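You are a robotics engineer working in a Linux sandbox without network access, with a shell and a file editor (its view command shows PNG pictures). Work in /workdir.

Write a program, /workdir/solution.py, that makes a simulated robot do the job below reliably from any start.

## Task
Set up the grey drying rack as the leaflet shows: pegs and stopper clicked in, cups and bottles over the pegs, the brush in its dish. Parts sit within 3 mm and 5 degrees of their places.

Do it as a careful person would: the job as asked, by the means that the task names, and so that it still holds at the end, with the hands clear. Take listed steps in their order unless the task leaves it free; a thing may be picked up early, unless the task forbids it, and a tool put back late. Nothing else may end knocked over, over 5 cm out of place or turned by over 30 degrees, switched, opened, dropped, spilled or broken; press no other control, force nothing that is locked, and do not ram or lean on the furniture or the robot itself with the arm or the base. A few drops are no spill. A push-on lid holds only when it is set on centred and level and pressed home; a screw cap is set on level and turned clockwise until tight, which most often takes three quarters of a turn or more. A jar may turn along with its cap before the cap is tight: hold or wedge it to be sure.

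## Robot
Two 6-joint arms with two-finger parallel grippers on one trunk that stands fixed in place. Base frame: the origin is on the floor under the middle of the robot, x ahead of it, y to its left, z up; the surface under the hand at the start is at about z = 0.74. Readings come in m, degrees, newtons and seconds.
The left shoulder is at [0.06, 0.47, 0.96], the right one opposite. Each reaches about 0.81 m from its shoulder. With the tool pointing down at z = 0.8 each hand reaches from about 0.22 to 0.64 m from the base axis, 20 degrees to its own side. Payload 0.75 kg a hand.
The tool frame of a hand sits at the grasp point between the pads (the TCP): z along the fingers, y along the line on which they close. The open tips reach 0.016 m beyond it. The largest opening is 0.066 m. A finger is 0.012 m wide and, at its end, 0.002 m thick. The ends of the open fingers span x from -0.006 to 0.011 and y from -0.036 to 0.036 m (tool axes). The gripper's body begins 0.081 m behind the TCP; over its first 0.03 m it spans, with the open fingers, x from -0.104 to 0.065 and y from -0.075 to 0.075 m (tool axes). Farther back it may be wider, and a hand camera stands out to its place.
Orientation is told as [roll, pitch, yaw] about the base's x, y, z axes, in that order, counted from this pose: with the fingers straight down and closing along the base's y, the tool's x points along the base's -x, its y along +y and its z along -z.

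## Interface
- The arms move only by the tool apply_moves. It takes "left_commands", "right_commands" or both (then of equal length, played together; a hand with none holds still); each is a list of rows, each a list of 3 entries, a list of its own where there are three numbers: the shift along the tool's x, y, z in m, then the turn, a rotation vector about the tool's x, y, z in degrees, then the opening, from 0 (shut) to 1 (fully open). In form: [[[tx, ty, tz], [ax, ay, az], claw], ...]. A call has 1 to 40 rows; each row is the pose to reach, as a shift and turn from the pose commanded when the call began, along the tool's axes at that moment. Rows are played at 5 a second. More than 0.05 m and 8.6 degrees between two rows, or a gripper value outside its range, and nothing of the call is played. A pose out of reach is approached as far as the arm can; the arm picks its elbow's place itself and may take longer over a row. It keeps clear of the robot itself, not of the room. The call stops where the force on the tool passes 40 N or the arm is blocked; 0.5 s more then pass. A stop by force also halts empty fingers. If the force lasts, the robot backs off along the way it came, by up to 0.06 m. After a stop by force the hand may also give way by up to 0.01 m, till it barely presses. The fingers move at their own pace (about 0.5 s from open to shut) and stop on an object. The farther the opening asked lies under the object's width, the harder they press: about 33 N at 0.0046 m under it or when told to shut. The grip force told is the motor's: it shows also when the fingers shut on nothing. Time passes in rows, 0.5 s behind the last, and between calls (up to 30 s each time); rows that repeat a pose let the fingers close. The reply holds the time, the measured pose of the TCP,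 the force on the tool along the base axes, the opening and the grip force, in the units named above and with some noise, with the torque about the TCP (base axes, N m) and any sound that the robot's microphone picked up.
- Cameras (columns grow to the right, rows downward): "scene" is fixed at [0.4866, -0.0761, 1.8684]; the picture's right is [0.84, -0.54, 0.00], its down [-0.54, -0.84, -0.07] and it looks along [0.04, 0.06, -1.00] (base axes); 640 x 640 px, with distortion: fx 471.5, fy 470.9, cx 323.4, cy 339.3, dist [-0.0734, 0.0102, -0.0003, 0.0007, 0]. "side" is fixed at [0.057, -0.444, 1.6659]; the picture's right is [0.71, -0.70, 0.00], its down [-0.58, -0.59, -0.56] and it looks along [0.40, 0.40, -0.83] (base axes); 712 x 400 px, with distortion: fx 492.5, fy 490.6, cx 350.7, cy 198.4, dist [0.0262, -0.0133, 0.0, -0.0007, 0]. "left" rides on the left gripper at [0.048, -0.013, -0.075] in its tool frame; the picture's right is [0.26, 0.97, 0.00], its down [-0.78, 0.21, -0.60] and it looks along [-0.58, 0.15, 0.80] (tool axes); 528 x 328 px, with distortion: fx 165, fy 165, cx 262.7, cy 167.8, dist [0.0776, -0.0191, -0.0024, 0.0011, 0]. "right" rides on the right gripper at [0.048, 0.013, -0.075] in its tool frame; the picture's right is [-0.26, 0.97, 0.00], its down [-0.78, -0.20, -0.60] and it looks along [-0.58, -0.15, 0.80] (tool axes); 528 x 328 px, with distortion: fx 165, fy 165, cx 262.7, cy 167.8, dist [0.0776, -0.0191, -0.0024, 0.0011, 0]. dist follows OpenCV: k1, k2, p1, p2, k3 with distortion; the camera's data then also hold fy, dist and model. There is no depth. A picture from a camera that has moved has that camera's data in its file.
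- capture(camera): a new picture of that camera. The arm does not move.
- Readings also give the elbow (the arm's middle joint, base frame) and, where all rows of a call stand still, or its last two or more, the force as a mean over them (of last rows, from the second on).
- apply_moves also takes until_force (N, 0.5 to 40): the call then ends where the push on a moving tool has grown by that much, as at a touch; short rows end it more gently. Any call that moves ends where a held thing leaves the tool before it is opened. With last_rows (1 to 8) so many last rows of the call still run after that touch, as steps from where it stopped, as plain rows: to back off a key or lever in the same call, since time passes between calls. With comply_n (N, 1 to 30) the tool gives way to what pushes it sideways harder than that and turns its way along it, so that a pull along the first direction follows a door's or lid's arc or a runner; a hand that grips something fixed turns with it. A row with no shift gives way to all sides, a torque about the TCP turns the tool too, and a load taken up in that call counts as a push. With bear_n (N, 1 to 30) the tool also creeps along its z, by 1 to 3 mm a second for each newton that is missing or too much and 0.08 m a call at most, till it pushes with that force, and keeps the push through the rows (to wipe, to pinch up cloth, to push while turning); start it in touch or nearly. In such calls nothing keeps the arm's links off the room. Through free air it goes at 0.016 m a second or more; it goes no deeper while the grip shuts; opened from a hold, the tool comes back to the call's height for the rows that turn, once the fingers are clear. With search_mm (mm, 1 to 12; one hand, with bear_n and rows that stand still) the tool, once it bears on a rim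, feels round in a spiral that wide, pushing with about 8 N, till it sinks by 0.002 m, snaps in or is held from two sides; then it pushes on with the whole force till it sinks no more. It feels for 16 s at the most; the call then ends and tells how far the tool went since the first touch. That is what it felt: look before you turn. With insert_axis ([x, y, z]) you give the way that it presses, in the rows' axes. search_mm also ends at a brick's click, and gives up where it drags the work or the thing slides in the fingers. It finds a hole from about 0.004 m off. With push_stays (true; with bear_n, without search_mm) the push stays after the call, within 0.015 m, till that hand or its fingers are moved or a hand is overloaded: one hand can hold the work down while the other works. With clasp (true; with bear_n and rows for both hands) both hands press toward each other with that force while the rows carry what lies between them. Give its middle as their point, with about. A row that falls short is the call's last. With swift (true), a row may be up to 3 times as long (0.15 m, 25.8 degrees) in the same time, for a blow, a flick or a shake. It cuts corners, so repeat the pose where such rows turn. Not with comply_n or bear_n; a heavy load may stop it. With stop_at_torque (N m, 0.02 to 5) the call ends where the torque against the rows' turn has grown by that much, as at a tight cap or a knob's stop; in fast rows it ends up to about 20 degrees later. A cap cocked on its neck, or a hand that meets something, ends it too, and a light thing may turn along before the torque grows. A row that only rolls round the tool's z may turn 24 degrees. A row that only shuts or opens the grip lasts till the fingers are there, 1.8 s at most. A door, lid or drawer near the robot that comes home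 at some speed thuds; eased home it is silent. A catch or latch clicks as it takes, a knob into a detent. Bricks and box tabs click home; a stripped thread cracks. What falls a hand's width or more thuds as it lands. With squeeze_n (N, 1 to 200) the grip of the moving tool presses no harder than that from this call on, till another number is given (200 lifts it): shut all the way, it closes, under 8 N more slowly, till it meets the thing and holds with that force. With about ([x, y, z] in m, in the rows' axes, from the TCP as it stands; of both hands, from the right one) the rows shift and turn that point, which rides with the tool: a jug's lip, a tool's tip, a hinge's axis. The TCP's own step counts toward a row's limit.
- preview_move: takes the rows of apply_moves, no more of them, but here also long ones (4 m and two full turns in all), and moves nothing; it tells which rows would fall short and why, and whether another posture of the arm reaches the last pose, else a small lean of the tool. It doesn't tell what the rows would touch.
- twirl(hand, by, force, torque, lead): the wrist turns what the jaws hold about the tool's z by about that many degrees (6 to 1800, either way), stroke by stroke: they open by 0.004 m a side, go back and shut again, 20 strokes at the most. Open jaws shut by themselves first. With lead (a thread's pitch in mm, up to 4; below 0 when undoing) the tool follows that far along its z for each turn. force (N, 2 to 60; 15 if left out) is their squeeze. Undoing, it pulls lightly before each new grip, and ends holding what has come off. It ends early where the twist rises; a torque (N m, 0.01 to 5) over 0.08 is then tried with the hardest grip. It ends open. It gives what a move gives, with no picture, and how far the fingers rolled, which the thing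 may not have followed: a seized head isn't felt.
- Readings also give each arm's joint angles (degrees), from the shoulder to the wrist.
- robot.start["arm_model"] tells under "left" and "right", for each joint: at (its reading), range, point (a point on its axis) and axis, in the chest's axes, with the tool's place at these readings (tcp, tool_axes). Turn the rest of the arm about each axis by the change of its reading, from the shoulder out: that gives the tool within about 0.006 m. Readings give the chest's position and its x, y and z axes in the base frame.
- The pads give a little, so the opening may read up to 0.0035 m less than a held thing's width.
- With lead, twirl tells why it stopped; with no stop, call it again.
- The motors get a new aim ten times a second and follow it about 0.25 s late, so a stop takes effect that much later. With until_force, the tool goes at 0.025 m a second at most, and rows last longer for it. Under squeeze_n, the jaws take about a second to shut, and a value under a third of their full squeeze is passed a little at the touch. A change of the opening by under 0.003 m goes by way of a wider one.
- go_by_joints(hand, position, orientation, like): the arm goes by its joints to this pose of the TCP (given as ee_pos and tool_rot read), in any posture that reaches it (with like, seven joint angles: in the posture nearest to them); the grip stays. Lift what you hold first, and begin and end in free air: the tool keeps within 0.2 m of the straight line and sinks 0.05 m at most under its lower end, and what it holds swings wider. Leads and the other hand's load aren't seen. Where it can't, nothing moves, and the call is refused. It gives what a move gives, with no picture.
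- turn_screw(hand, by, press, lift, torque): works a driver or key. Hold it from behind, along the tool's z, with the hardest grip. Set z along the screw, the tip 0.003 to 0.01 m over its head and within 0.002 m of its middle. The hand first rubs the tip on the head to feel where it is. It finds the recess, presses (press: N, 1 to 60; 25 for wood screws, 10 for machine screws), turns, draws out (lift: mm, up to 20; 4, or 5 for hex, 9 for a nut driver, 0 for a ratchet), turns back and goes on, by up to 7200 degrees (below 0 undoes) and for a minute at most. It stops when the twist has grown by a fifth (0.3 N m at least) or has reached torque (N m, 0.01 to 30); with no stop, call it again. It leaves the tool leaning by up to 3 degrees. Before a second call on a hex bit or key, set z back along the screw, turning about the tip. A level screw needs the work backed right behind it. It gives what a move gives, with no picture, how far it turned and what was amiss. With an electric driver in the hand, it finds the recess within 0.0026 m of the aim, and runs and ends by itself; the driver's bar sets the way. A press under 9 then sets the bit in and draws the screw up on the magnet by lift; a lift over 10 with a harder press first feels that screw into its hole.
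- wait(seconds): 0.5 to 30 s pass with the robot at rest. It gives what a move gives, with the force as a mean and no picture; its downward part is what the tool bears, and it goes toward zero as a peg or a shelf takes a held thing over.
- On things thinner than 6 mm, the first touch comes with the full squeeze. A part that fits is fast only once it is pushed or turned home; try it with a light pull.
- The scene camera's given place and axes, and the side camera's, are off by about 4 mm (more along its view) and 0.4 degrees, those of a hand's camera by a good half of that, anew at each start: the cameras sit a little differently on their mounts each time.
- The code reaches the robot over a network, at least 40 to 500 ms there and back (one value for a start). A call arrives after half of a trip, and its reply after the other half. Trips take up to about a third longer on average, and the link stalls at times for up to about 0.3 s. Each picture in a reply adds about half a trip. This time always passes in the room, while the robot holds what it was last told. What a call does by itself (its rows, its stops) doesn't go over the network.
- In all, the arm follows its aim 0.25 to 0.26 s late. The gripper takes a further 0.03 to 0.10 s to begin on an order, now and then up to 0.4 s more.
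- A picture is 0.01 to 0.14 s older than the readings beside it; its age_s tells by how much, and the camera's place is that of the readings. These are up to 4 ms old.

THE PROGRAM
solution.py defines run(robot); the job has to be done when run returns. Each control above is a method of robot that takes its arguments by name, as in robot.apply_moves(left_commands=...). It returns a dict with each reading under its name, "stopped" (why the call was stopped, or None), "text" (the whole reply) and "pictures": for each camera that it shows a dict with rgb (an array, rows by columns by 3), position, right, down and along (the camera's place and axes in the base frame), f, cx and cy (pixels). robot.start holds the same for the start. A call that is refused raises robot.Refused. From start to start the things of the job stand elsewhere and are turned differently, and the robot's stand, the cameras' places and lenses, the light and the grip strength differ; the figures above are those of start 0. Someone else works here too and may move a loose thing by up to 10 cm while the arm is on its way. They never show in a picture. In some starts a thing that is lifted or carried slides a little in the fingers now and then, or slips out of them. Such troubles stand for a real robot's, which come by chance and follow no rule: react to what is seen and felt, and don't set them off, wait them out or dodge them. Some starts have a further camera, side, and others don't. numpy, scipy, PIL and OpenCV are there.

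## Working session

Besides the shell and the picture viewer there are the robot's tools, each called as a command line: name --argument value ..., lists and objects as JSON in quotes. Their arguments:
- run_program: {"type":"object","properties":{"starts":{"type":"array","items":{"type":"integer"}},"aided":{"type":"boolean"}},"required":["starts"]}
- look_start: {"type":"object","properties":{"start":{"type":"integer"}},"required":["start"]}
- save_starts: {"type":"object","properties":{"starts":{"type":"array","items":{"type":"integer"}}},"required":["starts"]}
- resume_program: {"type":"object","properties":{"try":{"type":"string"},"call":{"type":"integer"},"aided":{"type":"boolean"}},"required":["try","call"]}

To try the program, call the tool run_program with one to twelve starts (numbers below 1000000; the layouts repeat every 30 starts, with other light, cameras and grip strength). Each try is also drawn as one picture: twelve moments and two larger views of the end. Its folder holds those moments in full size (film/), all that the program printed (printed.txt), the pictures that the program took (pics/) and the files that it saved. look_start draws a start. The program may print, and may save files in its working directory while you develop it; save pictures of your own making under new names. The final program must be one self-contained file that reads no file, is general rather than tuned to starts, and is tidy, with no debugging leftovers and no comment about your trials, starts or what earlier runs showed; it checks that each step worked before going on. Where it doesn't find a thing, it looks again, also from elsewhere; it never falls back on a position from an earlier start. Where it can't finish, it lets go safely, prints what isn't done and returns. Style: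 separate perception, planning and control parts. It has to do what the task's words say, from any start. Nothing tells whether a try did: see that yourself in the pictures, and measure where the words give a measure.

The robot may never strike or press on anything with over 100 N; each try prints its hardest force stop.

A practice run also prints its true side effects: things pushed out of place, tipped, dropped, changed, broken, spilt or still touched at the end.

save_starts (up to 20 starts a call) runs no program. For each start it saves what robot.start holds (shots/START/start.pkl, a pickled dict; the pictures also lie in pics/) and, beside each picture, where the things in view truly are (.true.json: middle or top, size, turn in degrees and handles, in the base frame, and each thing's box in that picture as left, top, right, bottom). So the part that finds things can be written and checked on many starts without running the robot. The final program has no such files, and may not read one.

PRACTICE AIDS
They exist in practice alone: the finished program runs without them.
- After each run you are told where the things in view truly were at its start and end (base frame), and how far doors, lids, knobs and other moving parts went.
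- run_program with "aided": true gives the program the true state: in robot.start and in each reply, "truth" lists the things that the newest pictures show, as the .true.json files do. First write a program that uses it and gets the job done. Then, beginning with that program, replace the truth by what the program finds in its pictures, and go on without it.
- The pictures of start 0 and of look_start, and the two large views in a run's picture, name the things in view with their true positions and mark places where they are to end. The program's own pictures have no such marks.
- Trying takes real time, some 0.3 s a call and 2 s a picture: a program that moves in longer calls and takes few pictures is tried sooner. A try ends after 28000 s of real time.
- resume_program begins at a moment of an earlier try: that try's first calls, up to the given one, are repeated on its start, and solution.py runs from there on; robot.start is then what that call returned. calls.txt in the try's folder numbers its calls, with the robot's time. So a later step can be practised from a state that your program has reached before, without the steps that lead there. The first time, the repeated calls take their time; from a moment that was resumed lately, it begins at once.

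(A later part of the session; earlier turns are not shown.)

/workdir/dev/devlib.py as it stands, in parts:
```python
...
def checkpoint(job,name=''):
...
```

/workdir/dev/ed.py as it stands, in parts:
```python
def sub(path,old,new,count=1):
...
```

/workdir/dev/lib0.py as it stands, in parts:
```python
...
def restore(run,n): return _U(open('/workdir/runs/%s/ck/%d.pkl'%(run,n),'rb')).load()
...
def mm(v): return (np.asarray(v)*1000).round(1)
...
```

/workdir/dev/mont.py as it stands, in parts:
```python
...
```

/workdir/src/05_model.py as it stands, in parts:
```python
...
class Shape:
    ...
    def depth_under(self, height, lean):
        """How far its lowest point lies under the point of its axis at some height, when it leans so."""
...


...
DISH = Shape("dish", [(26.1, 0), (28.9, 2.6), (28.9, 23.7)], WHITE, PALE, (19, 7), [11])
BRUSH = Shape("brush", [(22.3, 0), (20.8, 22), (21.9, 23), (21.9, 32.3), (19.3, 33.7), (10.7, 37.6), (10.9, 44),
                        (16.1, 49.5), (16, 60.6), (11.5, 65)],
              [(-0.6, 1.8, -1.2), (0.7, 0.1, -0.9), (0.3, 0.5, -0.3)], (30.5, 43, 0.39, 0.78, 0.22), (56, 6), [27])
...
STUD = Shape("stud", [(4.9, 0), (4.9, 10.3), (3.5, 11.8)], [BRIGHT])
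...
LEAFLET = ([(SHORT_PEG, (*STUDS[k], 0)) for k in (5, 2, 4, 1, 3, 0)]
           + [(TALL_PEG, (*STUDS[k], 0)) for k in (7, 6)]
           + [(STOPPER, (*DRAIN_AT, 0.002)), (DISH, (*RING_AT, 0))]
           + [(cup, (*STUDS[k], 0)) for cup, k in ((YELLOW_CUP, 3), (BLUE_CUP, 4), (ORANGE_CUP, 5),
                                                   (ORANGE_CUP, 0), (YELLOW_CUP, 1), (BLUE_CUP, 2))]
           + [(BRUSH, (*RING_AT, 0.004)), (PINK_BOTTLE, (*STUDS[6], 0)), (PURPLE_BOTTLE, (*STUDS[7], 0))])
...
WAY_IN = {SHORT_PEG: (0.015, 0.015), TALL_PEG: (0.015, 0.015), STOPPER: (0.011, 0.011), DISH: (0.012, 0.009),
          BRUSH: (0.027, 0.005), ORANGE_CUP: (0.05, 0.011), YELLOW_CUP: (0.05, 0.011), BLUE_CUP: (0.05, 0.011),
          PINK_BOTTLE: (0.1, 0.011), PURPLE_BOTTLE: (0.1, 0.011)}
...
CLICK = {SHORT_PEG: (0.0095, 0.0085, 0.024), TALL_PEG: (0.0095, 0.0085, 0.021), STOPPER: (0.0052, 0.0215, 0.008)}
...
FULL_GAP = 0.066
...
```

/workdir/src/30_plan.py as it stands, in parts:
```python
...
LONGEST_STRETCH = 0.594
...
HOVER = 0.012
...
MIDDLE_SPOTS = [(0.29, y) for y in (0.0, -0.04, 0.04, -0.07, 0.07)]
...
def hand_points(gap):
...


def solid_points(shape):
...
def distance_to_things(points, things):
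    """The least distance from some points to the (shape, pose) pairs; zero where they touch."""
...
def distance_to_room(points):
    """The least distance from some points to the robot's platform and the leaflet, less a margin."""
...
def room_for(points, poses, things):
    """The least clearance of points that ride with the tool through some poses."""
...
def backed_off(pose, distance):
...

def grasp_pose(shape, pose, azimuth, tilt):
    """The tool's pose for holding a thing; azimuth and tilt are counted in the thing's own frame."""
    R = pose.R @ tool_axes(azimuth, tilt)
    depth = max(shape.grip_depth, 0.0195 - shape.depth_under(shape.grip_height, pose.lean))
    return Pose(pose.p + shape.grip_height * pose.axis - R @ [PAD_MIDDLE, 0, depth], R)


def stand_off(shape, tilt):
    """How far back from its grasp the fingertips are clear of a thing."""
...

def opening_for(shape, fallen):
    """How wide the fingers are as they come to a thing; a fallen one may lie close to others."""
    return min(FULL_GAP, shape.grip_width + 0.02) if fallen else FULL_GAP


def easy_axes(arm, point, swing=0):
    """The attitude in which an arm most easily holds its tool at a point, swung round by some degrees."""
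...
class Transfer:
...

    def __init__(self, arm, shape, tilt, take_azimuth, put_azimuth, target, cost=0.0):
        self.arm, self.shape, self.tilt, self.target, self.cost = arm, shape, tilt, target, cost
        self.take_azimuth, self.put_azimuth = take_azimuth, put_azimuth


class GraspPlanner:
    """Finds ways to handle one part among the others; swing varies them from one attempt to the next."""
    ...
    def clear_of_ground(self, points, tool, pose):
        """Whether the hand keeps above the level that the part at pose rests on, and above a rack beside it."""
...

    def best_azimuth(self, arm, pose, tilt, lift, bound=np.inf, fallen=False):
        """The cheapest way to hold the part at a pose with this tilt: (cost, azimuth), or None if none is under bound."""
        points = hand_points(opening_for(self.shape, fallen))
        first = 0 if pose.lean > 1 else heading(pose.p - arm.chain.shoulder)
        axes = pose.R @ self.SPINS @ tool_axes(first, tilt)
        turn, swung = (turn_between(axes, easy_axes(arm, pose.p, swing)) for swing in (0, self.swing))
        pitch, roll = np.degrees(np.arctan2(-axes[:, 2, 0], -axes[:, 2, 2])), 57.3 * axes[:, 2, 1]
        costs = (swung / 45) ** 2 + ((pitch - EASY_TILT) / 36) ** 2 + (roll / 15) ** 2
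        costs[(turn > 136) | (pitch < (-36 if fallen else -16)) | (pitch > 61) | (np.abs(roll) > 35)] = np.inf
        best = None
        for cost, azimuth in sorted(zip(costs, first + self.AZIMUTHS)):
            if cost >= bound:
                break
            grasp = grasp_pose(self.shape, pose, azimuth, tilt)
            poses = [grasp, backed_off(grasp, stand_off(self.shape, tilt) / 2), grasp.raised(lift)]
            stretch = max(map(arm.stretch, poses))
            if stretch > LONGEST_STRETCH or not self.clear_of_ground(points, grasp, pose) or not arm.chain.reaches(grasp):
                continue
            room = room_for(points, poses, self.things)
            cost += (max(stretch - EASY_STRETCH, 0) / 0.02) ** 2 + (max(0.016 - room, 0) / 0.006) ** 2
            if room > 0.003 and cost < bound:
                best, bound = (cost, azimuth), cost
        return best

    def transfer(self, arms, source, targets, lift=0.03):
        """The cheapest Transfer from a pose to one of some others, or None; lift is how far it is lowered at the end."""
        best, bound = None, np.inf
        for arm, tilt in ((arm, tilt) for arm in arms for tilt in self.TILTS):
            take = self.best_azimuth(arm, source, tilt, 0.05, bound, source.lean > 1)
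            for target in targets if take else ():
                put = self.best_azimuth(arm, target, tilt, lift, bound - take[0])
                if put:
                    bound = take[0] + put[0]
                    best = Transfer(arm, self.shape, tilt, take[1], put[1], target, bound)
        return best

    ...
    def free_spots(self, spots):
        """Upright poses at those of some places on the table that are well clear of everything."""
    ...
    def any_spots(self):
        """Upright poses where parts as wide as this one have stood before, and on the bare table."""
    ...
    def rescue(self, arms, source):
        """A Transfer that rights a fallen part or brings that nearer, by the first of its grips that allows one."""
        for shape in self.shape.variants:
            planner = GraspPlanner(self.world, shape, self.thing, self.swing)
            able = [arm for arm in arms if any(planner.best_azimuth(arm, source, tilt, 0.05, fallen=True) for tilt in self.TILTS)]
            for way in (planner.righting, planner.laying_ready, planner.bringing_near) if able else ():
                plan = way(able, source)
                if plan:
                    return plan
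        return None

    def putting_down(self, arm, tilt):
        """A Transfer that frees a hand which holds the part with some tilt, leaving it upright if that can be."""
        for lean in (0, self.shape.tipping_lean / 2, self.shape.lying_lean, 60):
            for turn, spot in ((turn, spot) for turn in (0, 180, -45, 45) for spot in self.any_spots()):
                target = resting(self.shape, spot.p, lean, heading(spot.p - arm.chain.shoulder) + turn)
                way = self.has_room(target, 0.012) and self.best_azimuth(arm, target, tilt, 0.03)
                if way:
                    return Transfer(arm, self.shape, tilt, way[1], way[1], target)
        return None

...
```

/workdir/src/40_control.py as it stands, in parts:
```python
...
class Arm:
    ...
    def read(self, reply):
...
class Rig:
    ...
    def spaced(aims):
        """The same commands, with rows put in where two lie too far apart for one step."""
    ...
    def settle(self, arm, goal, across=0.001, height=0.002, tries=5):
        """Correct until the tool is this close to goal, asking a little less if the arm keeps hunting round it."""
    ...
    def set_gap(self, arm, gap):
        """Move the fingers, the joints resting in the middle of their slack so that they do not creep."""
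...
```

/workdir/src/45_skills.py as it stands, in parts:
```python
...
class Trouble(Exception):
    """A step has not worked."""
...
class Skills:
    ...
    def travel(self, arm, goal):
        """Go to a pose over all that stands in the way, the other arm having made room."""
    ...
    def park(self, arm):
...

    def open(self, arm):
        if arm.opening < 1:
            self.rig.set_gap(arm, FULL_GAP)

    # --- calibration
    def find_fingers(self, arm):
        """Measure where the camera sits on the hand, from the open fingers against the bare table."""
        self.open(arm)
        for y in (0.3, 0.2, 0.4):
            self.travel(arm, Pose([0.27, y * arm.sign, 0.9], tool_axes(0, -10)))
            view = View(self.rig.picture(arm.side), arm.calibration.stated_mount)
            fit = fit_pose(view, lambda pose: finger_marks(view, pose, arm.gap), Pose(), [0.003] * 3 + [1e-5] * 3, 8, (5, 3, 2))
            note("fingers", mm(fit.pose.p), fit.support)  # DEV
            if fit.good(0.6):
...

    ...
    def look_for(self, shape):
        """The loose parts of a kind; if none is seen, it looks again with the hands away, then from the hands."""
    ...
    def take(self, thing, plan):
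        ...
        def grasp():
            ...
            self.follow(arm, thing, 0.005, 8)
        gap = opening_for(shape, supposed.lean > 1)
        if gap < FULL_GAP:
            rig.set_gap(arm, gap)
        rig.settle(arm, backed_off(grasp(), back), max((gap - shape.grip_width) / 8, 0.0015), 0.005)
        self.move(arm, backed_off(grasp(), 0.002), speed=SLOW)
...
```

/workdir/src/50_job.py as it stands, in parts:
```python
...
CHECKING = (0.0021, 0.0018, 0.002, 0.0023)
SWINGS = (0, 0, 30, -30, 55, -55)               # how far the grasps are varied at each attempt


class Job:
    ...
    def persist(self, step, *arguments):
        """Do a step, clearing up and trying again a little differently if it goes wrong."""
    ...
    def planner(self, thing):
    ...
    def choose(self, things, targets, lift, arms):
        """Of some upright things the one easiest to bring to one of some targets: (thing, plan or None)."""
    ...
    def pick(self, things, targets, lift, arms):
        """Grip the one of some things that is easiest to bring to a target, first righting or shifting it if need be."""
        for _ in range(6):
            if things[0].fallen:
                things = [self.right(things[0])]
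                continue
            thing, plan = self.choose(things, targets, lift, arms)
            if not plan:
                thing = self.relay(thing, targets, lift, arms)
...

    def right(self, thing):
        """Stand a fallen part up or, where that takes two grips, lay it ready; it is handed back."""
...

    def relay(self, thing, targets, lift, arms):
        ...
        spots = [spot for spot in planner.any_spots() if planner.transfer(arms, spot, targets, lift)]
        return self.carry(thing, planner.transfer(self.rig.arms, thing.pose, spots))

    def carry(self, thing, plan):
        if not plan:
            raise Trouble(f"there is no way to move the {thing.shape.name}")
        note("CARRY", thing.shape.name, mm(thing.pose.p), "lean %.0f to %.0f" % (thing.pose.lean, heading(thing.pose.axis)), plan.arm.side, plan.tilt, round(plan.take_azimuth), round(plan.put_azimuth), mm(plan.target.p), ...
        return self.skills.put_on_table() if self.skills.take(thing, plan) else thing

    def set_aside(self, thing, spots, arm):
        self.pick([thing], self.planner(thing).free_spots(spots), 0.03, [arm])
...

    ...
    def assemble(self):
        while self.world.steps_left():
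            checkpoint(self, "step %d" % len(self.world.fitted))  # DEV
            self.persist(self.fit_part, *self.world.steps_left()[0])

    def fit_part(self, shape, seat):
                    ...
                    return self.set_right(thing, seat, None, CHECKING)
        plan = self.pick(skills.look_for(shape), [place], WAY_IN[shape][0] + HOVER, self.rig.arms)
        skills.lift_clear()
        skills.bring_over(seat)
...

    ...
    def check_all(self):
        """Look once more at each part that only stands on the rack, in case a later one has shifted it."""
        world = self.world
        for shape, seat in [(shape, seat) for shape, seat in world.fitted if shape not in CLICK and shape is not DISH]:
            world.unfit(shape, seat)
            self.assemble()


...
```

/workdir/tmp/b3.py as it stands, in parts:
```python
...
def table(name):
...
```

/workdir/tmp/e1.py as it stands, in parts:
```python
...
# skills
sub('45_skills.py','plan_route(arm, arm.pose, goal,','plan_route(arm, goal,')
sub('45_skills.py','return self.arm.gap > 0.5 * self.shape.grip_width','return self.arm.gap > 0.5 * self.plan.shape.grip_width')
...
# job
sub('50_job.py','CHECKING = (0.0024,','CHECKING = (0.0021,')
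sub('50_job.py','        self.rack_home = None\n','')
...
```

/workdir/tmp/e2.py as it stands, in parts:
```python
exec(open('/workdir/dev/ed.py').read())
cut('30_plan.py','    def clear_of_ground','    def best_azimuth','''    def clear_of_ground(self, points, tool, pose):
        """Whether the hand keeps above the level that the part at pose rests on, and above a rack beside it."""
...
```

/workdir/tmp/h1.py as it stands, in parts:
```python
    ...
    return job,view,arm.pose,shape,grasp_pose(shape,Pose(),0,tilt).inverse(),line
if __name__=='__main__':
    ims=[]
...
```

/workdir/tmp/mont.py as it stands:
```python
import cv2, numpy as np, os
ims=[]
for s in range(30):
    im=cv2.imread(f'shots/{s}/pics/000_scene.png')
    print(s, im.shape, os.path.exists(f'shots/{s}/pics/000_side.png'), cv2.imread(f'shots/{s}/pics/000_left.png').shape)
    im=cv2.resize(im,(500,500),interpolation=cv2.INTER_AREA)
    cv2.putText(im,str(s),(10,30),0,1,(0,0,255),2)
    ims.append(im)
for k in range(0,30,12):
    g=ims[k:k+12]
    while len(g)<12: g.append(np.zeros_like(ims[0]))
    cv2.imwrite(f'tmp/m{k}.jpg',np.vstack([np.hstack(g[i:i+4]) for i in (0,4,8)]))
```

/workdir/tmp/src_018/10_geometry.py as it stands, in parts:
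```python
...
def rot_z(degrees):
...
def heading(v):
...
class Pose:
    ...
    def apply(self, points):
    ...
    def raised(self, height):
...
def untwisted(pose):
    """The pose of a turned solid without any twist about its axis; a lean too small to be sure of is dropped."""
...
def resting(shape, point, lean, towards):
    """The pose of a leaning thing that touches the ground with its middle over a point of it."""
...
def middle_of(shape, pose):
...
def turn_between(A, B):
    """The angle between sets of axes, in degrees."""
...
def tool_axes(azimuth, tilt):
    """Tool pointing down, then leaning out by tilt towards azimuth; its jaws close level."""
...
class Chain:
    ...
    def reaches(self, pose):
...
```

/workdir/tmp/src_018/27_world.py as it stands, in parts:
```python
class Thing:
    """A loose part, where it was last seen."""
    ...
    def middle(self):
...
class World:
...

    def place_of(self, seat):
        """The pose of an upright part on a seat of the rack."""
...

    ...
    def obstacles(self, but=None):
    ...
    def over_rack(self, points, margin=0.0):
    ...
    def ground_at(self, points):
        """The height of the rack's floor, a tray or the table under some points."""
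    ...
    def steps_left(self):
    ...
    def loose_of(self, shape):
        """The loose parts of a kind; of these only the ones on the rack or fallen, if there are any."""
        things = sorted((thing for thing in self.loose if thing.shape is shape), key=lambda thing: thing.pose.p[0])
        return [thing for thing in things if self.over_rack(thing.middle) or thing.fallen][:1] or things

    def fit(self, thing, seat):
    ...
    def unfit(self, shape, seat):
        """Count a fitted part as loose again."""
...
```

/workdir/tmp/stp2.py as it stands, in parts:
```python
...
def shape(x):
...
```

```bash
cd /workdir; cat dev/devlib.py; echo -----; cat tmp/pl3.py
```

```text
import pickle, time, os
np.set_printoptions(precision=2, suppress=True, linewidth=220)
class Spy:
    """Wraps the robot: counts calls, logs replies."""
    def __init__(s, robot): s.r=robot; s.start=robot.start; s.Refused=robot.Refused; s.n=0; s.last=robot.start
    def __getattr__(s, name):
        def call(**kw):
            rep=getattr(s.r,name)(**kw); s.n+=1
            if name=='capture' and 'truth' in rep:
                with open('truth.jsonl','a') as f: print(json.dumps([s.n,rep['truth']]),file=f)
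            if name!='capture':
                s.last=rep
                with open('joints.txt','a') as f: print(s.n,name,rep['left_joint angles'],rep['right_joint angles'],rep['right_ee_pos'],file=f)
                extra=[l for l in rep['text'].split('\n') if not l.startswith(('clock','left_','right_','chest','left joints','right joints','stops so far'))]
                if extra or rep['stopped']: note('   reply',name,rep['stopped'],extra)
            return rep
        return call
_LOG=[]; _SPY=[None]
def note(*a):
    if not _LOG: _LOG.append(open('log.txt','w'))
    s=_SPY[0]
    print('%4d %6.1f'%(s.n,s.last['clock']) if s else '',*a,file=_LOG[0],flush=True)
def spy(robot):
    if RESUME: Job.__init__=lambda s,r: None
    _SPY[0]=Spy(robot); return _SPY[0]
def mm(v): return (np.asarray(v)*1000).round(1)
def pstr(step): return '%s %s'%(mm(step[:3]),np.degrees(step[3:]).round(1))
def force(arm): return _SPY[0].last[arm.side+'_wrist_force']
def shot(name,view,groups,sc=2):
    im=cv2.resize((255*np.clip(view.rgb/255,0,1)**.75).astype(np.uint8)[...,::-1],None,fx=sc,fy=sc,interpolation=cv2.INTER_CUBIC)
    for m in groups:
        if not len(m): continue
        o,t=m.measure(view,2)
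        for p,oo,tt in zip(m.pixels,o,t): cv2.circle(im,tuple(np.rint((p+0.5)*sc-0.5).astype(int)),1,(0,220,0) if abs(oo)<0.9 and tt>0.15 else (0,0,255),-1)
    if view.width==528: im=im[::-1,::-1].copy()
    cv2.putText(im,'%d %s'%(_SPY[0].n,name),(5,22),0,0.7,(0,255,255),2)
    os.makedirs('shots',exist_ok=True); cv2.imwrite('shots/%04d_%s.jpg'%(_SPY[0].n,name.replace(' ','_')),im,[1,85])

class _P(pickle.Pickler):
    def persistent_id(s,o):
        if isinstance(o,Spy): return ('spy',)
        if isinstance(o,(type,Shape)):
            for k,v in globals().items():
                if v is o: return ('g',k)
class _U(pickle.Unpickler):
    def persistent_load(s,i): return _SPY[0] if i[0]=='spy' else globals()[i[1]]
def checkpoint(job,name=''):
    os.makedirs('ck',exist_ok=True); _P(open('ck/%d.pkl'%_SPY[0].n,'wb')).dump(job); note('CHECKPOINT',_SPY[0].n,name)
def restore(robot,run,n):
    spy(robot).n=n
    return _U(open('/workdir/runs/%s/ck/%d.pkl'%(run,n),'rb')).load()

def record(arm):
    l=_SPY[0].last
    with open('statics.txt','a') as f: print(_SPY[0].n,arm.sign,*arm.q,*arm.aim,*l[arm.side+'_wrist_force'],*l[arm.side+'_ft_torque'],file=f)

RESUME=None
def resumed(job):
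    if not RESUME: return job
    _SPY[0].n=RESUME[1]
    return _U(open('/workdir/runs/%s/ck/%d.pkl'%RESUME,'rb')).load()


import json
def truth_errors(things):
    """Errors of parts in the rack's frame, from a truth list."""
    rack=[t for t in things if 'rack' in t['name']]
    if not rack: return 'no rack'
    R=Pose([*rack[0]['centre'][:2],0],rot_z(rack[0]['yaw']+90)); seats=np.array([p for _,p in LEAFLET])[:,:2]
    near=lambda t,R:(lambda d:d[np.argmin(np.linalg.norm(d,axis=1))])(R.inverse().apply(t['centre'])[:2]-seats)
    pegs=[t for t in things if 'peg' in t['name'] and np.linalg.norm(near(t,R))<0.006]
    for _ in range(3):
        if len(pegs)>2:
            x=least_squares(lambda x:np.r_[np.ravel([near(t,R.nudged(np.r_[x[:2],0,0,0,x[2]])) for t in pegs]),(R.p[:2]+x[:2]-rack[0]['centre'][:2])],np.zeros(3)).x
            R=R.nudged(np.r_[x[:2],0,0,0,x[2]])
    return 'rack %s %.1f | '%(mm(R.p[:2]),R.yaw)+' '.join('%s%s%s'%(t['name'].split()[0][:3],mm(near(t,R)),'' if not t['tilt'] else 'T%d'%t['tilt']) for t in things if 'rack' not in t['name'] and t not in pegs)
def report(job,name):
    if 'truth' not in _SPY[0].start: return
    for a in job.rig.arms: job.skills.park(a)
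    t=truth_errors(_SPY[0].capture(camera='scene')['truth']); note('TRUTH',name,t)

FAULTS={}
def fault(skills,where):
    """FAULTS: start -> [(shape name, which pick of it, mode)]"""
    start=int(os.getcwd().rsplit('start',1)[1].split('_')[0]); load=skills.load; rig=skills.rig; arm=load.arm; w=skills.world
    if not w.over_rack(load.plan.target.p): return
    done=sum(s is load.shape for s,_ in w.fitted)
    for f in FAULTS.get(start,[]):
        if f[0]==load.shape.name and f[1]==done and (where=='over')==(f[2]=='over'):
            FAULTS[start].remove(f); rng=np.random.default_rng(start*100+len(w.fitted))
            goal=load.tool_for(load.plan.target).raised(WAY_IN[load.shape][0]+HOVER)
            if f[2]=='mid':
                path=along([arm.pose]+plan_route(arm,goal,load.points(),TABLE_Z+0.035,w.obstacles()))
                rig.move(arm,path[0].raised(0.0),speed=STEADY)
                k=int(len(path)*rng.uniform(0.15,0.85)); rig.play({arm:arm.aims_along(path[:k+1])})
            if f[2]=='tumble':
                pts=solid_points(load.shape)
                for _ in range(300):
                    xy=np.array([rng.uniform(0.25,0.62),arm.sign*rng.uniform(0.2,0.45),TRAY_Z]); lean=min(load.shape.tipping_lean+18,66)
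                    tool=resting(load.shape,xy+0.012*UP,lean,rng.uniform(0,360))@Pose(R=rot_z(rng.uniform(0,360)))@load.grip.inverse()
                    if arm.stretch(tool)<0.58 and arm.chain.reaches(tool) and turn_between(tool.R,easy_axes(arm,tool.p))<100 and room_for(np.vstack([load.points(),hand_points(FULL_GAP)]),[tool],w.obstacles())>0.025 and tool.apply(hand_points(FULL_GAP))[:,2].min()>TRAY_Z+0.012: break
                else: note('FAULT no pose'); return
                skills.cross(arm,tool)
            note('FAULT',f,mm(load.pose.p),'lean %.0f to %.0f'%(load.pose.lean,heading(load.pose.axis)))
            rig.set_gap(arm,FULL_GAP); rig.move(arm,within_reach(arm,backed_off(arm.pose,0.04).raised(0.03+0.4*load.shape.height)),speed=STEADY); rig.set_gap(arm,0.0)
            if 'truth' in _SPY[0].start:
                for a in rig.arms: skills.park(a)
                note('FAULT truth',[(t['name'],t['centre'],t['tilt']) for t in _SPY[0].capture(camera='scene')['truth'] if t['tilt']])
            return
-----
exec(open('/workdir/dev/lib0.py').read())
import time,sys,os
def force(a): return ''
def fault(*a): pass
note=lambda *a:None
rng=np.random.default_rng(int(sys.argv[1]))
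RUN='013_start16'; import re
cks={int(m.group(2)):int(m.group(1)) for m in reversed(list(re.finditer(r'CHECKPOINT (\d+) step (\d+)',open('/workdir/runs/%s/log.txt'%RUN).read())))}
def faked(job):
    rig,sk=job.rig,job.skills; job.stat=dict(rows=0,q4=9,q3=0,lim=9,held=0)
    def play(aims):
        for arm,own in rig.spaced(aims).items():
            a=np.array(own); s=job.stat; s['rows']+=len(a); s['q4']=min(s['q4'],a[:,4].min()); s['q3']=max(s['q3'],np.abs(a[:,3]).max()); s['lim']=min(s['lim'],(a-arm.chain.limits[:,0]).min(),(arm.chain.limits[:,1]-a).min())
            arm.aim=own[-1]; arm.q=own[-1]-arm.sag; arm.gap=max(arm.opening*FULL_GAP,s['held'])
    rig.play=play; sk.recognise=lambda *a,**k:True; sk.follow=lambda *a:0; sk.sight_load=lambda:None
    take=sk.take
    def tk(thing,plan):
        job.stat['held']=plan.shape.grip_width; print('   ',plan.arm.side,'h%.0f'%(plan.shape.grip_height*1000),plan.tilt,int(plan.take_azimuth),int(plan.put_azimuth),mm(plan.target.p),'lean',round(plan.target.lean),'cost',round(plan.cost,1)); return take(thing,plan)
    sk.take=tk
    put=sk.put_on_table
    def pt():
        t=put()
        if 60<t.pose.lean<150: t.pose=resting(t.shape,np.r_[t.middle[:2],job.world.ground_at(t.middle)],t.shape.lying_lean,heading(t.pose.axis))
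        return t
    sk.put_on_table=pt
for n,shape in ((8,STOPPER),(9,DISH),(12,ORANGE_CUP)):
    for k in range(8 if n==8 else 2):
        job=restore(RUN,cks[n]); w=job.world; faked(job)
        thing=w.loose_of(shape)[0]; w.vacated.append(Thing(shape,thing.pose))
        src=thing.pose.p; seat=w.steps_left()[0][1]; dst=w.place_of(seat).p
        for _ in range(200):
            xy=src+(dst-src)*rng.uniform(0,1)+rng.normal(0,0.04,3); xy[2]=w.ground_at(xy)
            pose=resting(shape,xy,180,rng.uniform(0,360)).raised(-0.001)
            if distance_to_things(pose.apply(solid_points(shape)),w.obstacles(thing))>0.002 and (w.over_rack(xy) or not w.over_rack(pose.apply(solid_points(shape))).any()): break
        thing.pose=untwisted(pose); t=time.time()
        print(shape.name,mm(xy),'to %.0f'%heading(pose.axis),'gap %.0f'%(1000*distance_to_things(pose.apply(solid_points(shape)),w.obstacles(thing))),'rack' if w.over_rack(xy) else '')
        try:
            job.pick([thing],[w.place_of(seat)],WAY_IN[shape][0]+HOVER,job.rig.arms); job.skills.lift_clear(); job.skills.travel(job.skills.load.arm,job.skills.load.tool_for(w.place_of(seat)).raised(0.05)); r='ok'
        except Trouble as e: r='FAIL %s'%e
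        s=job.stat; print('    ->',r,'rows',s['rows'],'min q4 %.0f max q3 %.0f lim %.0f'%tuple(np.degrees([s['q4'],s['q3'],s['lim']])),'%.0fs'%(time.time()-t),flush=True)
```

```bash
cd /workdir; P=runs/021_start5018/pics; ls $P | grep png | tr '\n' ' ' | cut -c380-560; python dev/mont.py tmp/m.png 3 1.0 $P/099_left.png $P/110_left.png $P/113_left.png $P/128_left.png $P/130_left.png $P/139_left.png
```

```text
 061_left.png 068_left.png 073_scene.png 077_right.png 081_right.png 087_right.png 092_scene.png 093_scene.png 097_left.png 099_left.png 107_scene.png 108_scene.png 110_left.png 113
```

View /workdir/tmp/m.png

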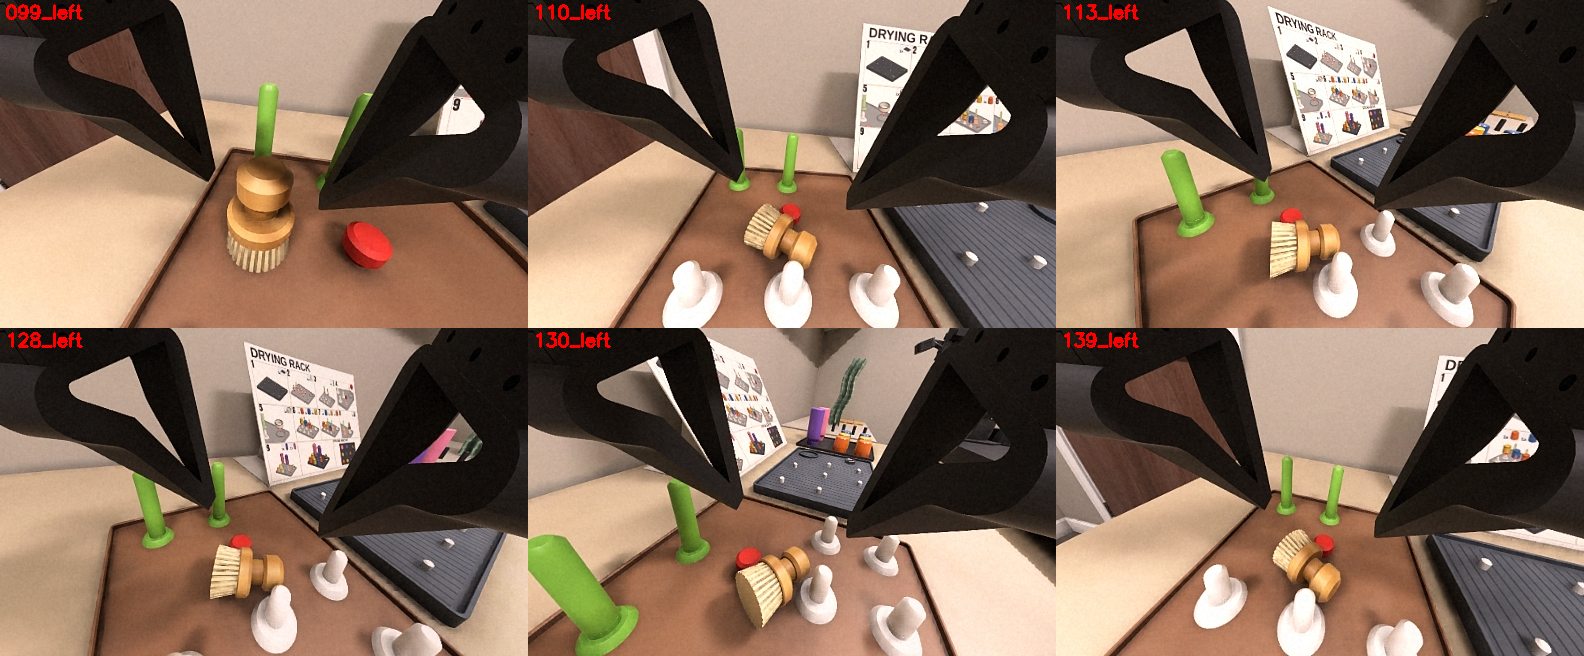

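```bash
cd /workdir; rm -rf tmp/src_020; cp -r src tmp/src_020; cat > tmp/pl4.py <<'E'
"""Planner statistics for parts that fall on their way and roll against their neighbours. usage: seed count where(near|far) [verbose]"""
exec(open('/workdir/dev/lib0.py').read())
import time,sys,os,re
def force(a): return ''
def fault(*a): pass
note=lambda *a:None
seed,count,where=int(sys.argv[1]),int(sys.argv[2]),sys.argv[3]; V=len(sys.argv)>4; ONLY=sys.argv[4].split(',') if V and sys.argv[4]!='v' else None
def cks_of(run):
    t=open('/workdir/runs/%s/log.txt'%run).read()
    d={int(m.group(2)):int(m.group(1)) for m in reversed(list(re.finditer(r'CHECKPOINT (\d+) step (\d+)',t)))}; d['ready']=int(re.search(r'CHECKPOINT (\d+) ready',t).group(1)); return d
def faked(job):
    rig,sk=job.rig,job.skills; job.stat=dict(held=0,takes=[])
    def play(aims):
        for arm,own in rig.spaced(aims).items():
            arm.aim=own[-1]; arm.q=own[-1]-arm.sag; arm.gap=max(arm.opening*FULL_GAP,job.stat['held'])
    rig.play=play; sk.recognise=lambda *a,**k:True; sk.follow=lambda *a:0; sk.sight_load=lambda:None
    take=sk.take
    def tk(thing,plan):
        job.stat['held']=plan.shape.grip_width; job.stat['takes'].append(thing.shape.name.split()[0])
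        if V: print('   ',thing.shape.name,mm(thing.pose.p),plan.arm.side,'h%.0f'%(plan.shape.grip_height*1000),plan.tilt,int(plan.take_azimuth),int(plan.put_azimuth),mm(plan.target.p),'lean',round(plan.target.lean),'cost',round(plan.cost,1))
        return take(thing,plan)
    sk.take=tk
    put=sk.put_on_table
    def pt():
        t=put(); job.stat['held']=0
        if 60<t.pose.lean<150: t.pose=resting(t.shape,np.r_[t.middle[:2],job.world.ground_at(t.middle)],t.shape.lying_lean,heading(t.pose.axis))
        return t
    sk.put_on_table=pt
def case(k):
    rng=np.random.default_rng(seed*1000+k); run='018_start%d'%rng.choice([100,104,105,106,108,111]); cks=cks_of(run)
    n=int(rng.integers(-2,19)); job=restore(run,cks['ready'] if n<0 else cks[n if n else 1]); w=job.world; faked(job)
    for a in job.rig.arms: job.skills.park(a)
    if n<0: shape=(DISH,BRUSH)[n]; dst=np.array([0.29,0,0.74]); seat=None
    else: shape,seat=w.steps_left()[0]; dst=w.place_of(seat).p
    thing=min(w.loose_of(shape),key=lambda t:t.pose.p[0]); w.vacated.append(Thing(shape,thing.pose)); src=thing.pose.p; obs=w.obstacles(thing); pts=solid_points(shape)
    def free(pose):
        p=pose.apply(pts); on=w.over_rack(p)
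        return distance_to_things(p,obs)>0.0003 and min(distance_to_things(o.apply(solid_points(s)),[(shape,pose)]) for s,o in obs)>0 and (w.over_rack(middle_of(shape,pose)) or not on.any()) and distance_to_room(p)>0
    for _ in range(500):
        xy=src+(dst-src)*(rng.uniform(0,0.35) if where=='near' else rng.uniform(0.35,1))+rng.normal(0,0.025,3); xy[2]=w.ground_at(xy)
        lean=shape.lying_lean if rng.uniform()<0.85 else 0; to=rng.uniform(0,360); pose=resting(shape,xy,lean,to)
        if free(pose): break
    else: return None
    d=rot_z(rng.uniform(0,360))[:,0]*0.002
    for _ in range(int(rng.uniform(0,25))):
        nx=xy+d; nx[2]=w.ground_at(nx); new=resting(shape,nx,lean,to)
        if not free(new): break
        xy,pose=nx,new
    thing.pose=untwisted(pose); return job,thing,seat,n,xy,1000*distance_to_things(pose.apply(pts),obs)
def attempt(job,thing,seat):
    w=job.world; shape=thing.shape
    for job.swing in SWINGS[1:4]:
        try:
            things=[t for t in w.loose if t.shape is shape and t is thing] or w.loose_of(shape)
            if seat is None: job.pick(things,job.planner(things[0]).free_spots(MIDDLE_SPOTS),0.03,[job.rig.left])
            else: job.pick(things,[w.place_of(seat)],WAY_IN[shape][0]+HOVER,job.rig.arms)
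            return 'ok'
        except Trouble as e: r='FAIL %s'%e
    return r
if __name__=='__main__' and count:
    good=tot=0
    for k in (map(int,ONLY) if ONLY else range(count)):
        c=case(k)
        if not c: continue
        job,thing,seat,n,xy,gap=c; t=time.time(); head='%d step %d %s %s lean %.0f to %.0f gap %.0f %s'%(k,n,thing.shape.name,mm(xy[:2]).round(),thing.pose.lean,heading(thing.pose.axis),gap,'RACK' if job.world.over_rack(xy) else '')
        r=attempt(job,thing,seat); tot+=1; good+=r=='ok'
        if r!='ok' or V or len(set(job.stat['takes']))>1: print(head,'->',r,job.stat['takes'],'%.0fs'%(time.time()-t),flush=True)
    print('ok',good,'of',tot)
E
(timeout 560 python tmp/pl4.py 1 70 near > tmp/a.txt 2>&1 &) ; timeout 560 python tmp/pl4.py 2 70 far > tmp/b.txt 2>&1; sleep 5; cat tmp/a.txt; echo; cat tmp/b.txt
```

```text
5 step -1 brush [493. 288.] lean 91 to 20 gap 2  -> FAIL there is no way to move the brush [] 2s
7 step -1 brush [554. 349.] lean 91 to -90 gap 1  -> FAIL there is no way to move the brush [] 3s
57 step 6 tall peg [643. 312.] lean 96 to 93 gap 1  -> FAIL there is no way to move the tall peg [] 1s
59 step 7 tall peg [663. 320.] lean 96 to 87 gap 50  -> FAIL there is no way to move the tall peg [] 1s
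61 step 10 yellow cup [ 442. -361.] lean 93 to 176 gap 5  -> FAIL there is no way to move the yellow cup [] 3s
ok 65 of 70

5 step 13 orange cup [328.  76.] lean 93 to -113 gap 1 RACK -> FAIL there is no way to move the orange cup [] 6s
11 step 13 orange cup [446.  -2.] lean 93 to 109 gap 2 RACK -> FAIL there is no way to move the orange cup [] 4s
15 step 8 stopper [485.  77.] lean 90 to -129 gap 22 RACK -> FAIL there is no way to move the stopper [] 2s
18 step 8 stopper [454.  83.] lean 90 to -16 gap 12 RACK -> FAIL there is no way to move the stopper [] 1s
44 step 7 tall peg [604. 234.] lean 96 to 64 gap 52  -> FAIL there is no way to move the tall peg [] 1s
47 step 8 stopper [422. -15.] lean 90 to -24 gap 10 RACK -> FAIL there is no way to move the stopper [] 2s
ok 64 of 70
```

```bash
cd /workdir; cat > tmp/pl5.py <<'E'
import sys
todo=[tuple(x.split(':')) for x in sys.argv[1:]]
sys.argv=['x','1','0','near']
exec(open('/workdir/tmp/pl4.py').read())
for s,where,k in todo:
    seed=int(s); job,thing,seat,n,xy,gap=case(int(k)); w=job.world; pose=thing.pose; things=w.obstacles(thing)
    print(s,where,k,thing.shape.name,mm(xy),'to %.0f'%heading(pose.axis),'near:',[(sh.name,round(1000*distance_to_things(pose.apply(solid_points(thing.shape)),[(sh,o)]))) for sh,o in things if distance_to_things(pose.apply(solid_points(thing.shape)),[(sh,o)])<0.04 and sh is not STUD])
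    for extra in (0.02,0.012):
        R=[];G=[]
        for shape in thing.shape.variants:
            pl=GraspPlanner(w,shape,thing); pts=hand_points(min(FULL_GAP,shape.grip_width+extra))
            for arm in job.rig.arms:
                for tilt in range(-150,151,10):
                    for az in pl.AZIMUTHS:
                        g=grasp_pose(shape,pose,az,tilt); A=g.R; pitch,roll=np.degrees(np.arctan2(-A[2,0],-A[2,2])),57.3*A[2,1]
                        if pitch<-36 or pitch>61 or abs(roll)>35 or turn_between(A,easy_axes(arm,pose.p))>136: continue
                        poses=[g,backed_off(g,stand_off(shape,tilt)/2),g.raised(0.05)]
                        if max(map(arm.stretch,poses))>LONGEST_STRETCH or not arm.chain.reaches(g): continue
                        d=(round(1000*room_for(pts,poses,things),1),arm.side,round(shape.grip_height*1000),tilt,int(az),round(pitch),round(roll))
                        (R if pl.clear_of_ground(pts,g,pose) else G).append(d)
        print('   open +%.0f'%(extra*1000),len(R),sorted(R)[::-1][:2],'| ground fails',len(G),sorted(G,key=lambda d:(d[0]<3,abs(d[6])))[:1])
E
timeout 570 python tmp/pl5.py 1:near:5 1:near:7 1:near:57 1:near:59 1:near:61 2:far:5 2:far:11 2:far:15 2:far:18 2:far:44 2:far:47
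```

```text
1 near 5 brush [492.9 287.5 744. ] to 20 near: [('dish', 36), ('short peg', 17), ('short peg', 6), ('short peg', 2), ('short peg', 24)]
   open +20 49 [(0.0, 'left', 56, 140, 15, 49, 15), (0.0, 'left', 56, 130, 15, 39, 15)] | ground fails 53 [(0.0, 'left', 27, -120, 165, -29, 15)]
   open +12 63 [(2.3, 'left', 56, 90, 30, -1, 29), (1.9, 'left', 56, -70, -165, 21, -15)] | ground fails 39 [(0.0, 'left', 27, -120, 165, -29, 15)]
1 near 7 brush [553.5 348.7 744. ] to -90 near: [('dish', 29), ('short peg', 11), ('short peg', 25), ('stopper', 1)]
   open +20 65 [(0.0, 'left', 56, 140, 15, 49, 15), (0.0, 'left', 56, 140, 0, 49, 0)] | ground fails 66 [(0.0, 'left', 56, 150, 0, 59, 0)]
   open +12 80 [(0.0, 'left', 56, 140, 15, 49, 15), (0.0, 'left', 56, 140, 0, 49, 0)] | ground fails 51 [(0.0, 'left', 56, 150, 0, 59, 0)]
1 near 57 tall peg [643.  311.6 744. ] to 93 near: [('tall peg', 1), ('stopper', 27)]
   open +20 10 [(0.0, 'left', 78, 90, 0, -6, 0), (0.0, 'left', 78, 80, 0, -16, 0)] | ground fails 89 [(13.8, 'left', 28, -110, 165, -14, 15)]
   open +12 10 [(0.0, 'left', 78, 90, 0, -6, 0), (0.0, 'left', 78, 80, 0, -16, 0)] | ground fails 89 [(14.2, 'left', 28, -110, 165, -14, 15)]
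1 near 59 tall peg [663.1 320.  744. ] to 87 near: []
   open +20 0 [] | ground fails 74 [(18.7, 'left', 55, -110, 165, -14, 15)]
   open +12 0 [] | ground fails 74 [(22.0, 'left', 55, -110, 165, -14, 15)]
1 near 61 yellow cup [ 441.9 -360.7  744. ] to 176 near: [('blue cup', 5), ('yellow cup', 12), ('blue cup', 23)]
   open +20 54 [(0.0, 'right', 44, -60, -165, 33, -15), (0.0, 'right', 44, -70, -165, 23, -15)] | ground fails 37 [(0.0, 'right', 44, -120, -150, -27, -29)]
   open +12 54 [(0.0, 'right', 44, -60, -165, 33, -15), (0.0, 'right', 44, -70, -165, 23, -15)] | ground fails 37 [(0.0, 'right', 44, -120, -150, -27, -29)]
2 far 5 orange cup [328.5  76.1 753.5] to -113 near: [('short peg', 1), ('short peg', 6), ('yellow cup', 5), ('blue cup', 12)]
   open +20 189 [(0.0, 'right', 44, -50, 165, 43, 15), (0.0, 'right', 44, -50, -165, 43, -15)] | ground fails 76 [(0.0, 'left', 44, -40, -165, 53, -15)]
   open +12 189 [(0.0, 'right', 44, -50, 165, 43, 15), (0.0, 'right', 44, -50, -165, 43, -15)] | ground fails 76 [(3.2, 'left', 44, 80, 30, -13, 29)]
2 far 11 orange cup [446.3  -1.7 753.5] to 109 near: [('tall peg', 2), ('blue cup', 9), ('orange cup', 7)]
   open +20 89 [(0.0, 'right', 44, 150, 0, 57, 0), (0.0, 'right', 44, 140, 0, 47, 0)] | ground fails 66 [(0.0, 'right', 44, 150, -15, 57, -15)]
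   open +12 89 [(0.0, 'right', 44, 150, 0, 57, 0), (0.0, 'right', 44, 140, 0, 47, 0)] | ground fails 66 [(0.0, 'right', 44, 150, -15, 57, -15)]
2 far 15 stopper [485.4  76.6 753.5] to -129 near: [('tall peg', 23), ('tall peg', 22)]
   open +20 28 [(0.0, 'right', 16, -50, -180, 40, 0), (0.0, 'right', 16, -60, -180, 30, 0)] | ground fails 84 [(4.5, 'left', 16, -80, -150, 10, -29)]
   open +12 34 [(0.0, 'right', 16, -50, -180, 40, 0), (0.0, 'right', 16, -60, -180, 30, 0)] | ground fails 78 [(6.2, 'left', 16, -80, -150, 10, -29)]
2 far 18 stopper [454.1  82.6 753.5] to -16 near: [('tall peg', 31), ('tall peg', 12)]
   open +20 13 [(0.0, 'left', 16, 130, 0, 40, 0), (0.0, 'left', 16, 120, 0, 30, 0)] | ground fails 55 [(3.2, 'left', 16, 110, 30, 20, 29)]
   open +12 16 [(0.0, 'left', 16, 130, 0, 40, 0), (0.0, 'left', 16, 120, 0, 30, 0)] | ground fails 52 [(3.2, 'left', 16, 110, 30, 20, 29)]
2 far 44 tall peg [603.7 234.2 744. ] to 64 near: []
   open +20 0 [] | ground fails 98 [(45.2, 'left', 55, -130, 165, -34, 15)]
   open +12 0 [] | ground fails 98 [(45.2, 'left', 55, -130, 165, -34, 15)]
2 far 47 stopper [422.2 -15.3 753.5] to -24 near: [('short peg', 10), ('short peg', 33), ('tall peg', 29)]
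   open +20 34 [(0.5, 'right', 16, 90, 15, 0, 15), (0.0, 'right', 16, 140, 0, 50, 0)] | ground fails 98 [(3.2, 'right', 16, -70, -165, 20, -15)]
   open +12 41 [(5.3, 'right', 16, -80, -165, 10, -15), (3.7, 'right', 16, 70, 15, -20, 15)] | ground fails 91 [(5.9, 'right', 16, -70, -165, 20, -15)]
```

```bash
cd /workdir; python - <<'E'
exec(open('/workdir/dev/ed.py').read())
P='30_plan.py'
sub(P,'''def grasp_pose(shape, pose, azimuth, tilt):
    """The tool's pose for holding a thing; azimuth and tilt are counted in the thing's own frame."""
    R = pose.R @ tool_axes(azimuth, tilt)
    depth = max(shape.grip_depth, 0.0195 - shape.depth_under(shape.grip_height, pose.lean))
''','''def opening_for(shape, cramped):
    """How wide the fingers are as they come to a thing; cramped tells that it may lie close to others."""
    return min(FULL_GAP, shape.grip_width + 0.014) if cramped else FULL_GAP


def grasp_pose(shape, pose, azimuth, tilt):
    """The tool's pose for holding a thing, its tips off the ground; azimuth and tilt are counted in the thing's frame."""
    R = pose.R @ tool_axes(azimuth, tilt)
    level = 0.0195 - shape.depth_under(shape.grip_height, pose.lean)
    rolled = level + abs(R[2, 1]) * opening_for(shape, True) / 2
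    depth = max(shape.grip_depth, level, min(rolled, 0.013))
''')
sub(P,'''def opening_for(shape, fallen):
    """How wide the fingers are as they come to a thing; a fallen one may lie close to others."""
    return min(FULL_GAP, shape.grip_width + 0.02) if fallen else FULL_GAP


''','')
sub(P,'''target, cost=0.0):
        self.arm, self.shape, self.tilt, self.target, self.cost = arm, shape, tilt, target, cost
        self.take_azimuth, self.put_azimuth = take_azimuth, put_azimuth
''','''target, cost=0.0, cramped=False):
        self.arm, self.shape, self.tilt, self.target, self.cost = arm, shape, tilt, target, cost
        self.take_azimuth, self.put_azimuth = take_azimuth, put_azimuth
        self.opening = opening_for(shape, cramped)
''')
sub(P,'bound=np.inf, fallen=False):','bound=np.inf, cramped=False):')
sub(P,'hand_points(opening_for(self.shape, fallen))','hand_points(opening_for(self.shape, cramped))')
sub(P,'(-36 if fallen else -16)','(-36 if cramped else -16)')
sub(P,'''    def transfer(self, arms, source, targets, lift=0.03):''','''    def transfer(self, arms, source, targets, lift=0.03, cramped=False):''')
sub(P,'''        best, bound = None, np.inf
        for arm, tilt in''','''        best, bound, cramped = None, np.inf, cramped or source.lean > 1
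        for arm, tilt in''')
sub(P,'0.05, bound, source.lean > 1)','0.05, bound, cramped)')
sub(P,'put[1], target, bound)','put[1], target, bound, cramped)')
sub(P,'''            able = [arm for arm in arms if any(planner.best_azimuth(arm, source, tilt, 0.05, fallen=True) for tilt in self.TILTS)]
''','''            able = [arm for arm in arms
                    if any(planner.best_azimuth(arm, source, tilt, 0.05, cramped=True) for tilt in self.TILTS)]
''')
sub(P,'''    def putting_down(self''','''    def clearing(self, arms, source, point):
        """A Transfer that takes the part from beside a point to one side of the table."""
        if source.lean > 1:
            return self.rescue(arms, source)
        spots = [spot for spot in self.any_spots() if abs(spot.p[1]) > 0.15 and np.linalg.norm(spot.p - point) > 0.11]
        return self.transfer(arms, source, spots, cramped=True)

    def putting_down(self''')

S='45_skills.py'
sub(S,'''        self.open(arm)
        self.travel(arm, backed_off(grasp(), back))
        if not self.recognise''','''        self.open(arm, plan.opening)
        self.travel(arm, backed_off(grasp(), back))
        if not self.recognise''')
sub(S,'''        gap = opening_for(shape, supposed.lean > 1)
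        if gap < FULL_GAP:
            rig.set_gap(arm, gap)
        rig.settle(arm, backed_off(grasp(), back), max((gap - shape.grip_width) / 8, 0.0015), 0.005)''','''        rig.settle(arm, backed_off(grasp(), back), max((plan.opening - shape.grip_width) / 8, 0.0015), 0.005)''')
sub(S,'''    def open(self, arm):
        if arm.opening < 1:
            self.rig.set_gap(arm, FULL_GAP)
''','''    def open(self, arm, gap=FULL_GAP):
        if arm.opening != gap / FULL_GAP:
            self.rig.set_gap(arm, gap)
''')

W='27_world.py'
sub(W,'''    def place_of(self, seat):''','''    def standing(self):
        """The (shape, pose on the rack) of the fitted parts that nothing holds in place."""
        return [(shape, seat) for shape, seat in self.fitted if shape not in CLICK and shape is not DISH]

    def place_of(self, seat):''')
sub(W,'''        things = sorted((thing for thing in self.loose if thing.shape is shape), key=lambda thing: thing.pose.p[0])
''','''        things = sorted((thing for thing in self.loose if thing.shape is shape),
                        key=lambda thing: (not thing.fallen, thing.pose.p[0]))
''')

J='50_job.py'
sub(J,'''        for _ in range(6):
            if things[0].fallen:
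                things = [self.right(things[0])]
                continue
            thing, plan = self.choose(things, targets, lift, arms)
''','''        for _ in range(6):
            thing, plan = self.choose(self.upright(things), targets, lift, arms)
''')
sub(J,'''    def right(self, thing):''','''    def upright(self, things):
        """Some things as they are, or only the first if that has had to be stood up."""
        for _ in range(8):
            if not things[0].fallen:
                return things
            things = [self.right(things[0])]
        raise Trouble(f"the {things[0].shape.name} cannot be stood up")

    def right(self, thing):''')
sub(J,'planner.transfer(self.rig.arms, thing.pose, spots))','planner.transfer(self.rig.arms, thing.pose, spots, cramped=True))')
sub(J,'''    def carry(self, thing, plan):
        if not plan:
            raise Trouble(f"there is no way to move the {thing.shape.name}")
''','''    def carry(self, thing, plan):
        """Move a part by a plan or, if there is none, make room round it; it is handed back."""
        if not plan:
            self.make_room(thing)
            return thing
''')
sub(J,'''    def set_aside(self''','''    def make_room(self, thing):
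        """Take away the nearest part that can be moved from beside one that the fingers cannot get at."""
        world, points = self.world, thing.pose.apply(solid_points(thing.shape))
        for shape, seat in world.standing():
            if distance_to_things(points, [(shape, world.place_of(seat))]) < FINGER_ROOM:
                world.unfit(shape, seat)
        gaps = {other: distance_to_things(points, [(other.shape, other.pose)]) for other in world.loose if other is not thing}
        for other in sorted(gaps, key=gaps.get):
            plan = gaps[other] < FINGER_ROOM and self.planner(other).clearing(self.rig.arms, other.pose, thing.middle)
            if plan:
                self.carry(other, plan)
                return
        raise Trouble(f"there is no way to move the {thing.shape.name}")

    def set_aside(self''')
sub(J,'''each attempt
''','''each attempt
FINGER_ROOM = 0.045
''')
sub(J,'''        while self.world.steps_left():
            checkpoint(self, "step %d" % len(self.world.fitted))  # DEV
            self.persist(self.fit_part, *self.world.steps_left()[0])
''','''        for _ in range(2 * len(LEAFLET)):
            if not self.world.steps_left():
                return
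            checkpoint(self, "step %d" % len(self.world.fitted))  # DEV
            self.persist(self.fit_part, *self.world.steps_left()[0])
        raise Trouble("parts keep having to come off again")
''')
sub(J,'''        plan = self.pick(skills.look_for(shape), [place], WAY_IN[shape][0] + HOVER, self.rig.arms)
''','''        things = self.upright(skills.look_for(shape))
        if np.any(world.steps_left()[0][1].p != seat.p):
            return      # earlier parts have had to make room, and go back first
        plan = self.pick(things, [place], WAY_IN[shape][0] + HOVER, self.rig.arms)
''')
sub(J,'''        world = self.world
        for shape, seat in [(shape, seat) for shape, seat in world.fitted if shape not in CLICK and shape is not DISH]:
            world.unfit(shape, seat)
''','''        for shape, seat in self.world.standing():
            self.world.unfit(shape, seat)
''')
E
python dev/build.py dev; (timeout 560 python tmp/pl4.py 1 70 near > tmp/a.txt 2>&1 &) ; timeout 560 python tmp/pl4.py 2 70 far > tmp/b.txt 2>&1; sleep 20; cat tmp/a.txt; echo; cat tmp/b.txt
```

```text
2392 lines
5 step -1 brush [493. 288.] lean 91 to 20 gap 2  -> ok ['short', 'brush', 'brush', 'brush'] 5s
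ok 70 of 70

15 step 8 stopper [485.  77.] lean 90 to -129 gap 22 RACK -> FAIL there is no way to move the stopper [] 3s
18 step 8 stopper [454.  83.] lean 90 to -16 gap 12 RACK -> FAIL there is no way to move the stopper [] 2s
ok 68 of 70
```

```bash
cd /workdir; (timeout 540 python tmp/pl4.py 3 170 near > tmp/a.txt 2>&1 &) ; timeout 540 python tmp/pl4.py 4 130 far > tmp/b.txt 2>&1; sleep 15; cat tmp/a.txt; echo; cat tmp/b.txt
```

```text
71 step 9 dish [ 402. -302.] lean 90 to 133 gap 1  -> ok ['orange', 'dish', 'dish'] 6s
92 step 9 dish [ 284. -344.] lean 90 to 18 gap 1  -> ok ['brush', 'dish', 'dish'] 4s

50 step 15 blue cup [272. -58.] lean 93 to -72 gap 6 RACK -> FAIL there is no way to move the blue cup ['yellow'] 10s
85 step 8 stopper [483. 105.] lean 90 to -91 gap 0 RACK -> FAIL there is no way to move the stopper [] 3s
ok 128 of 130
```

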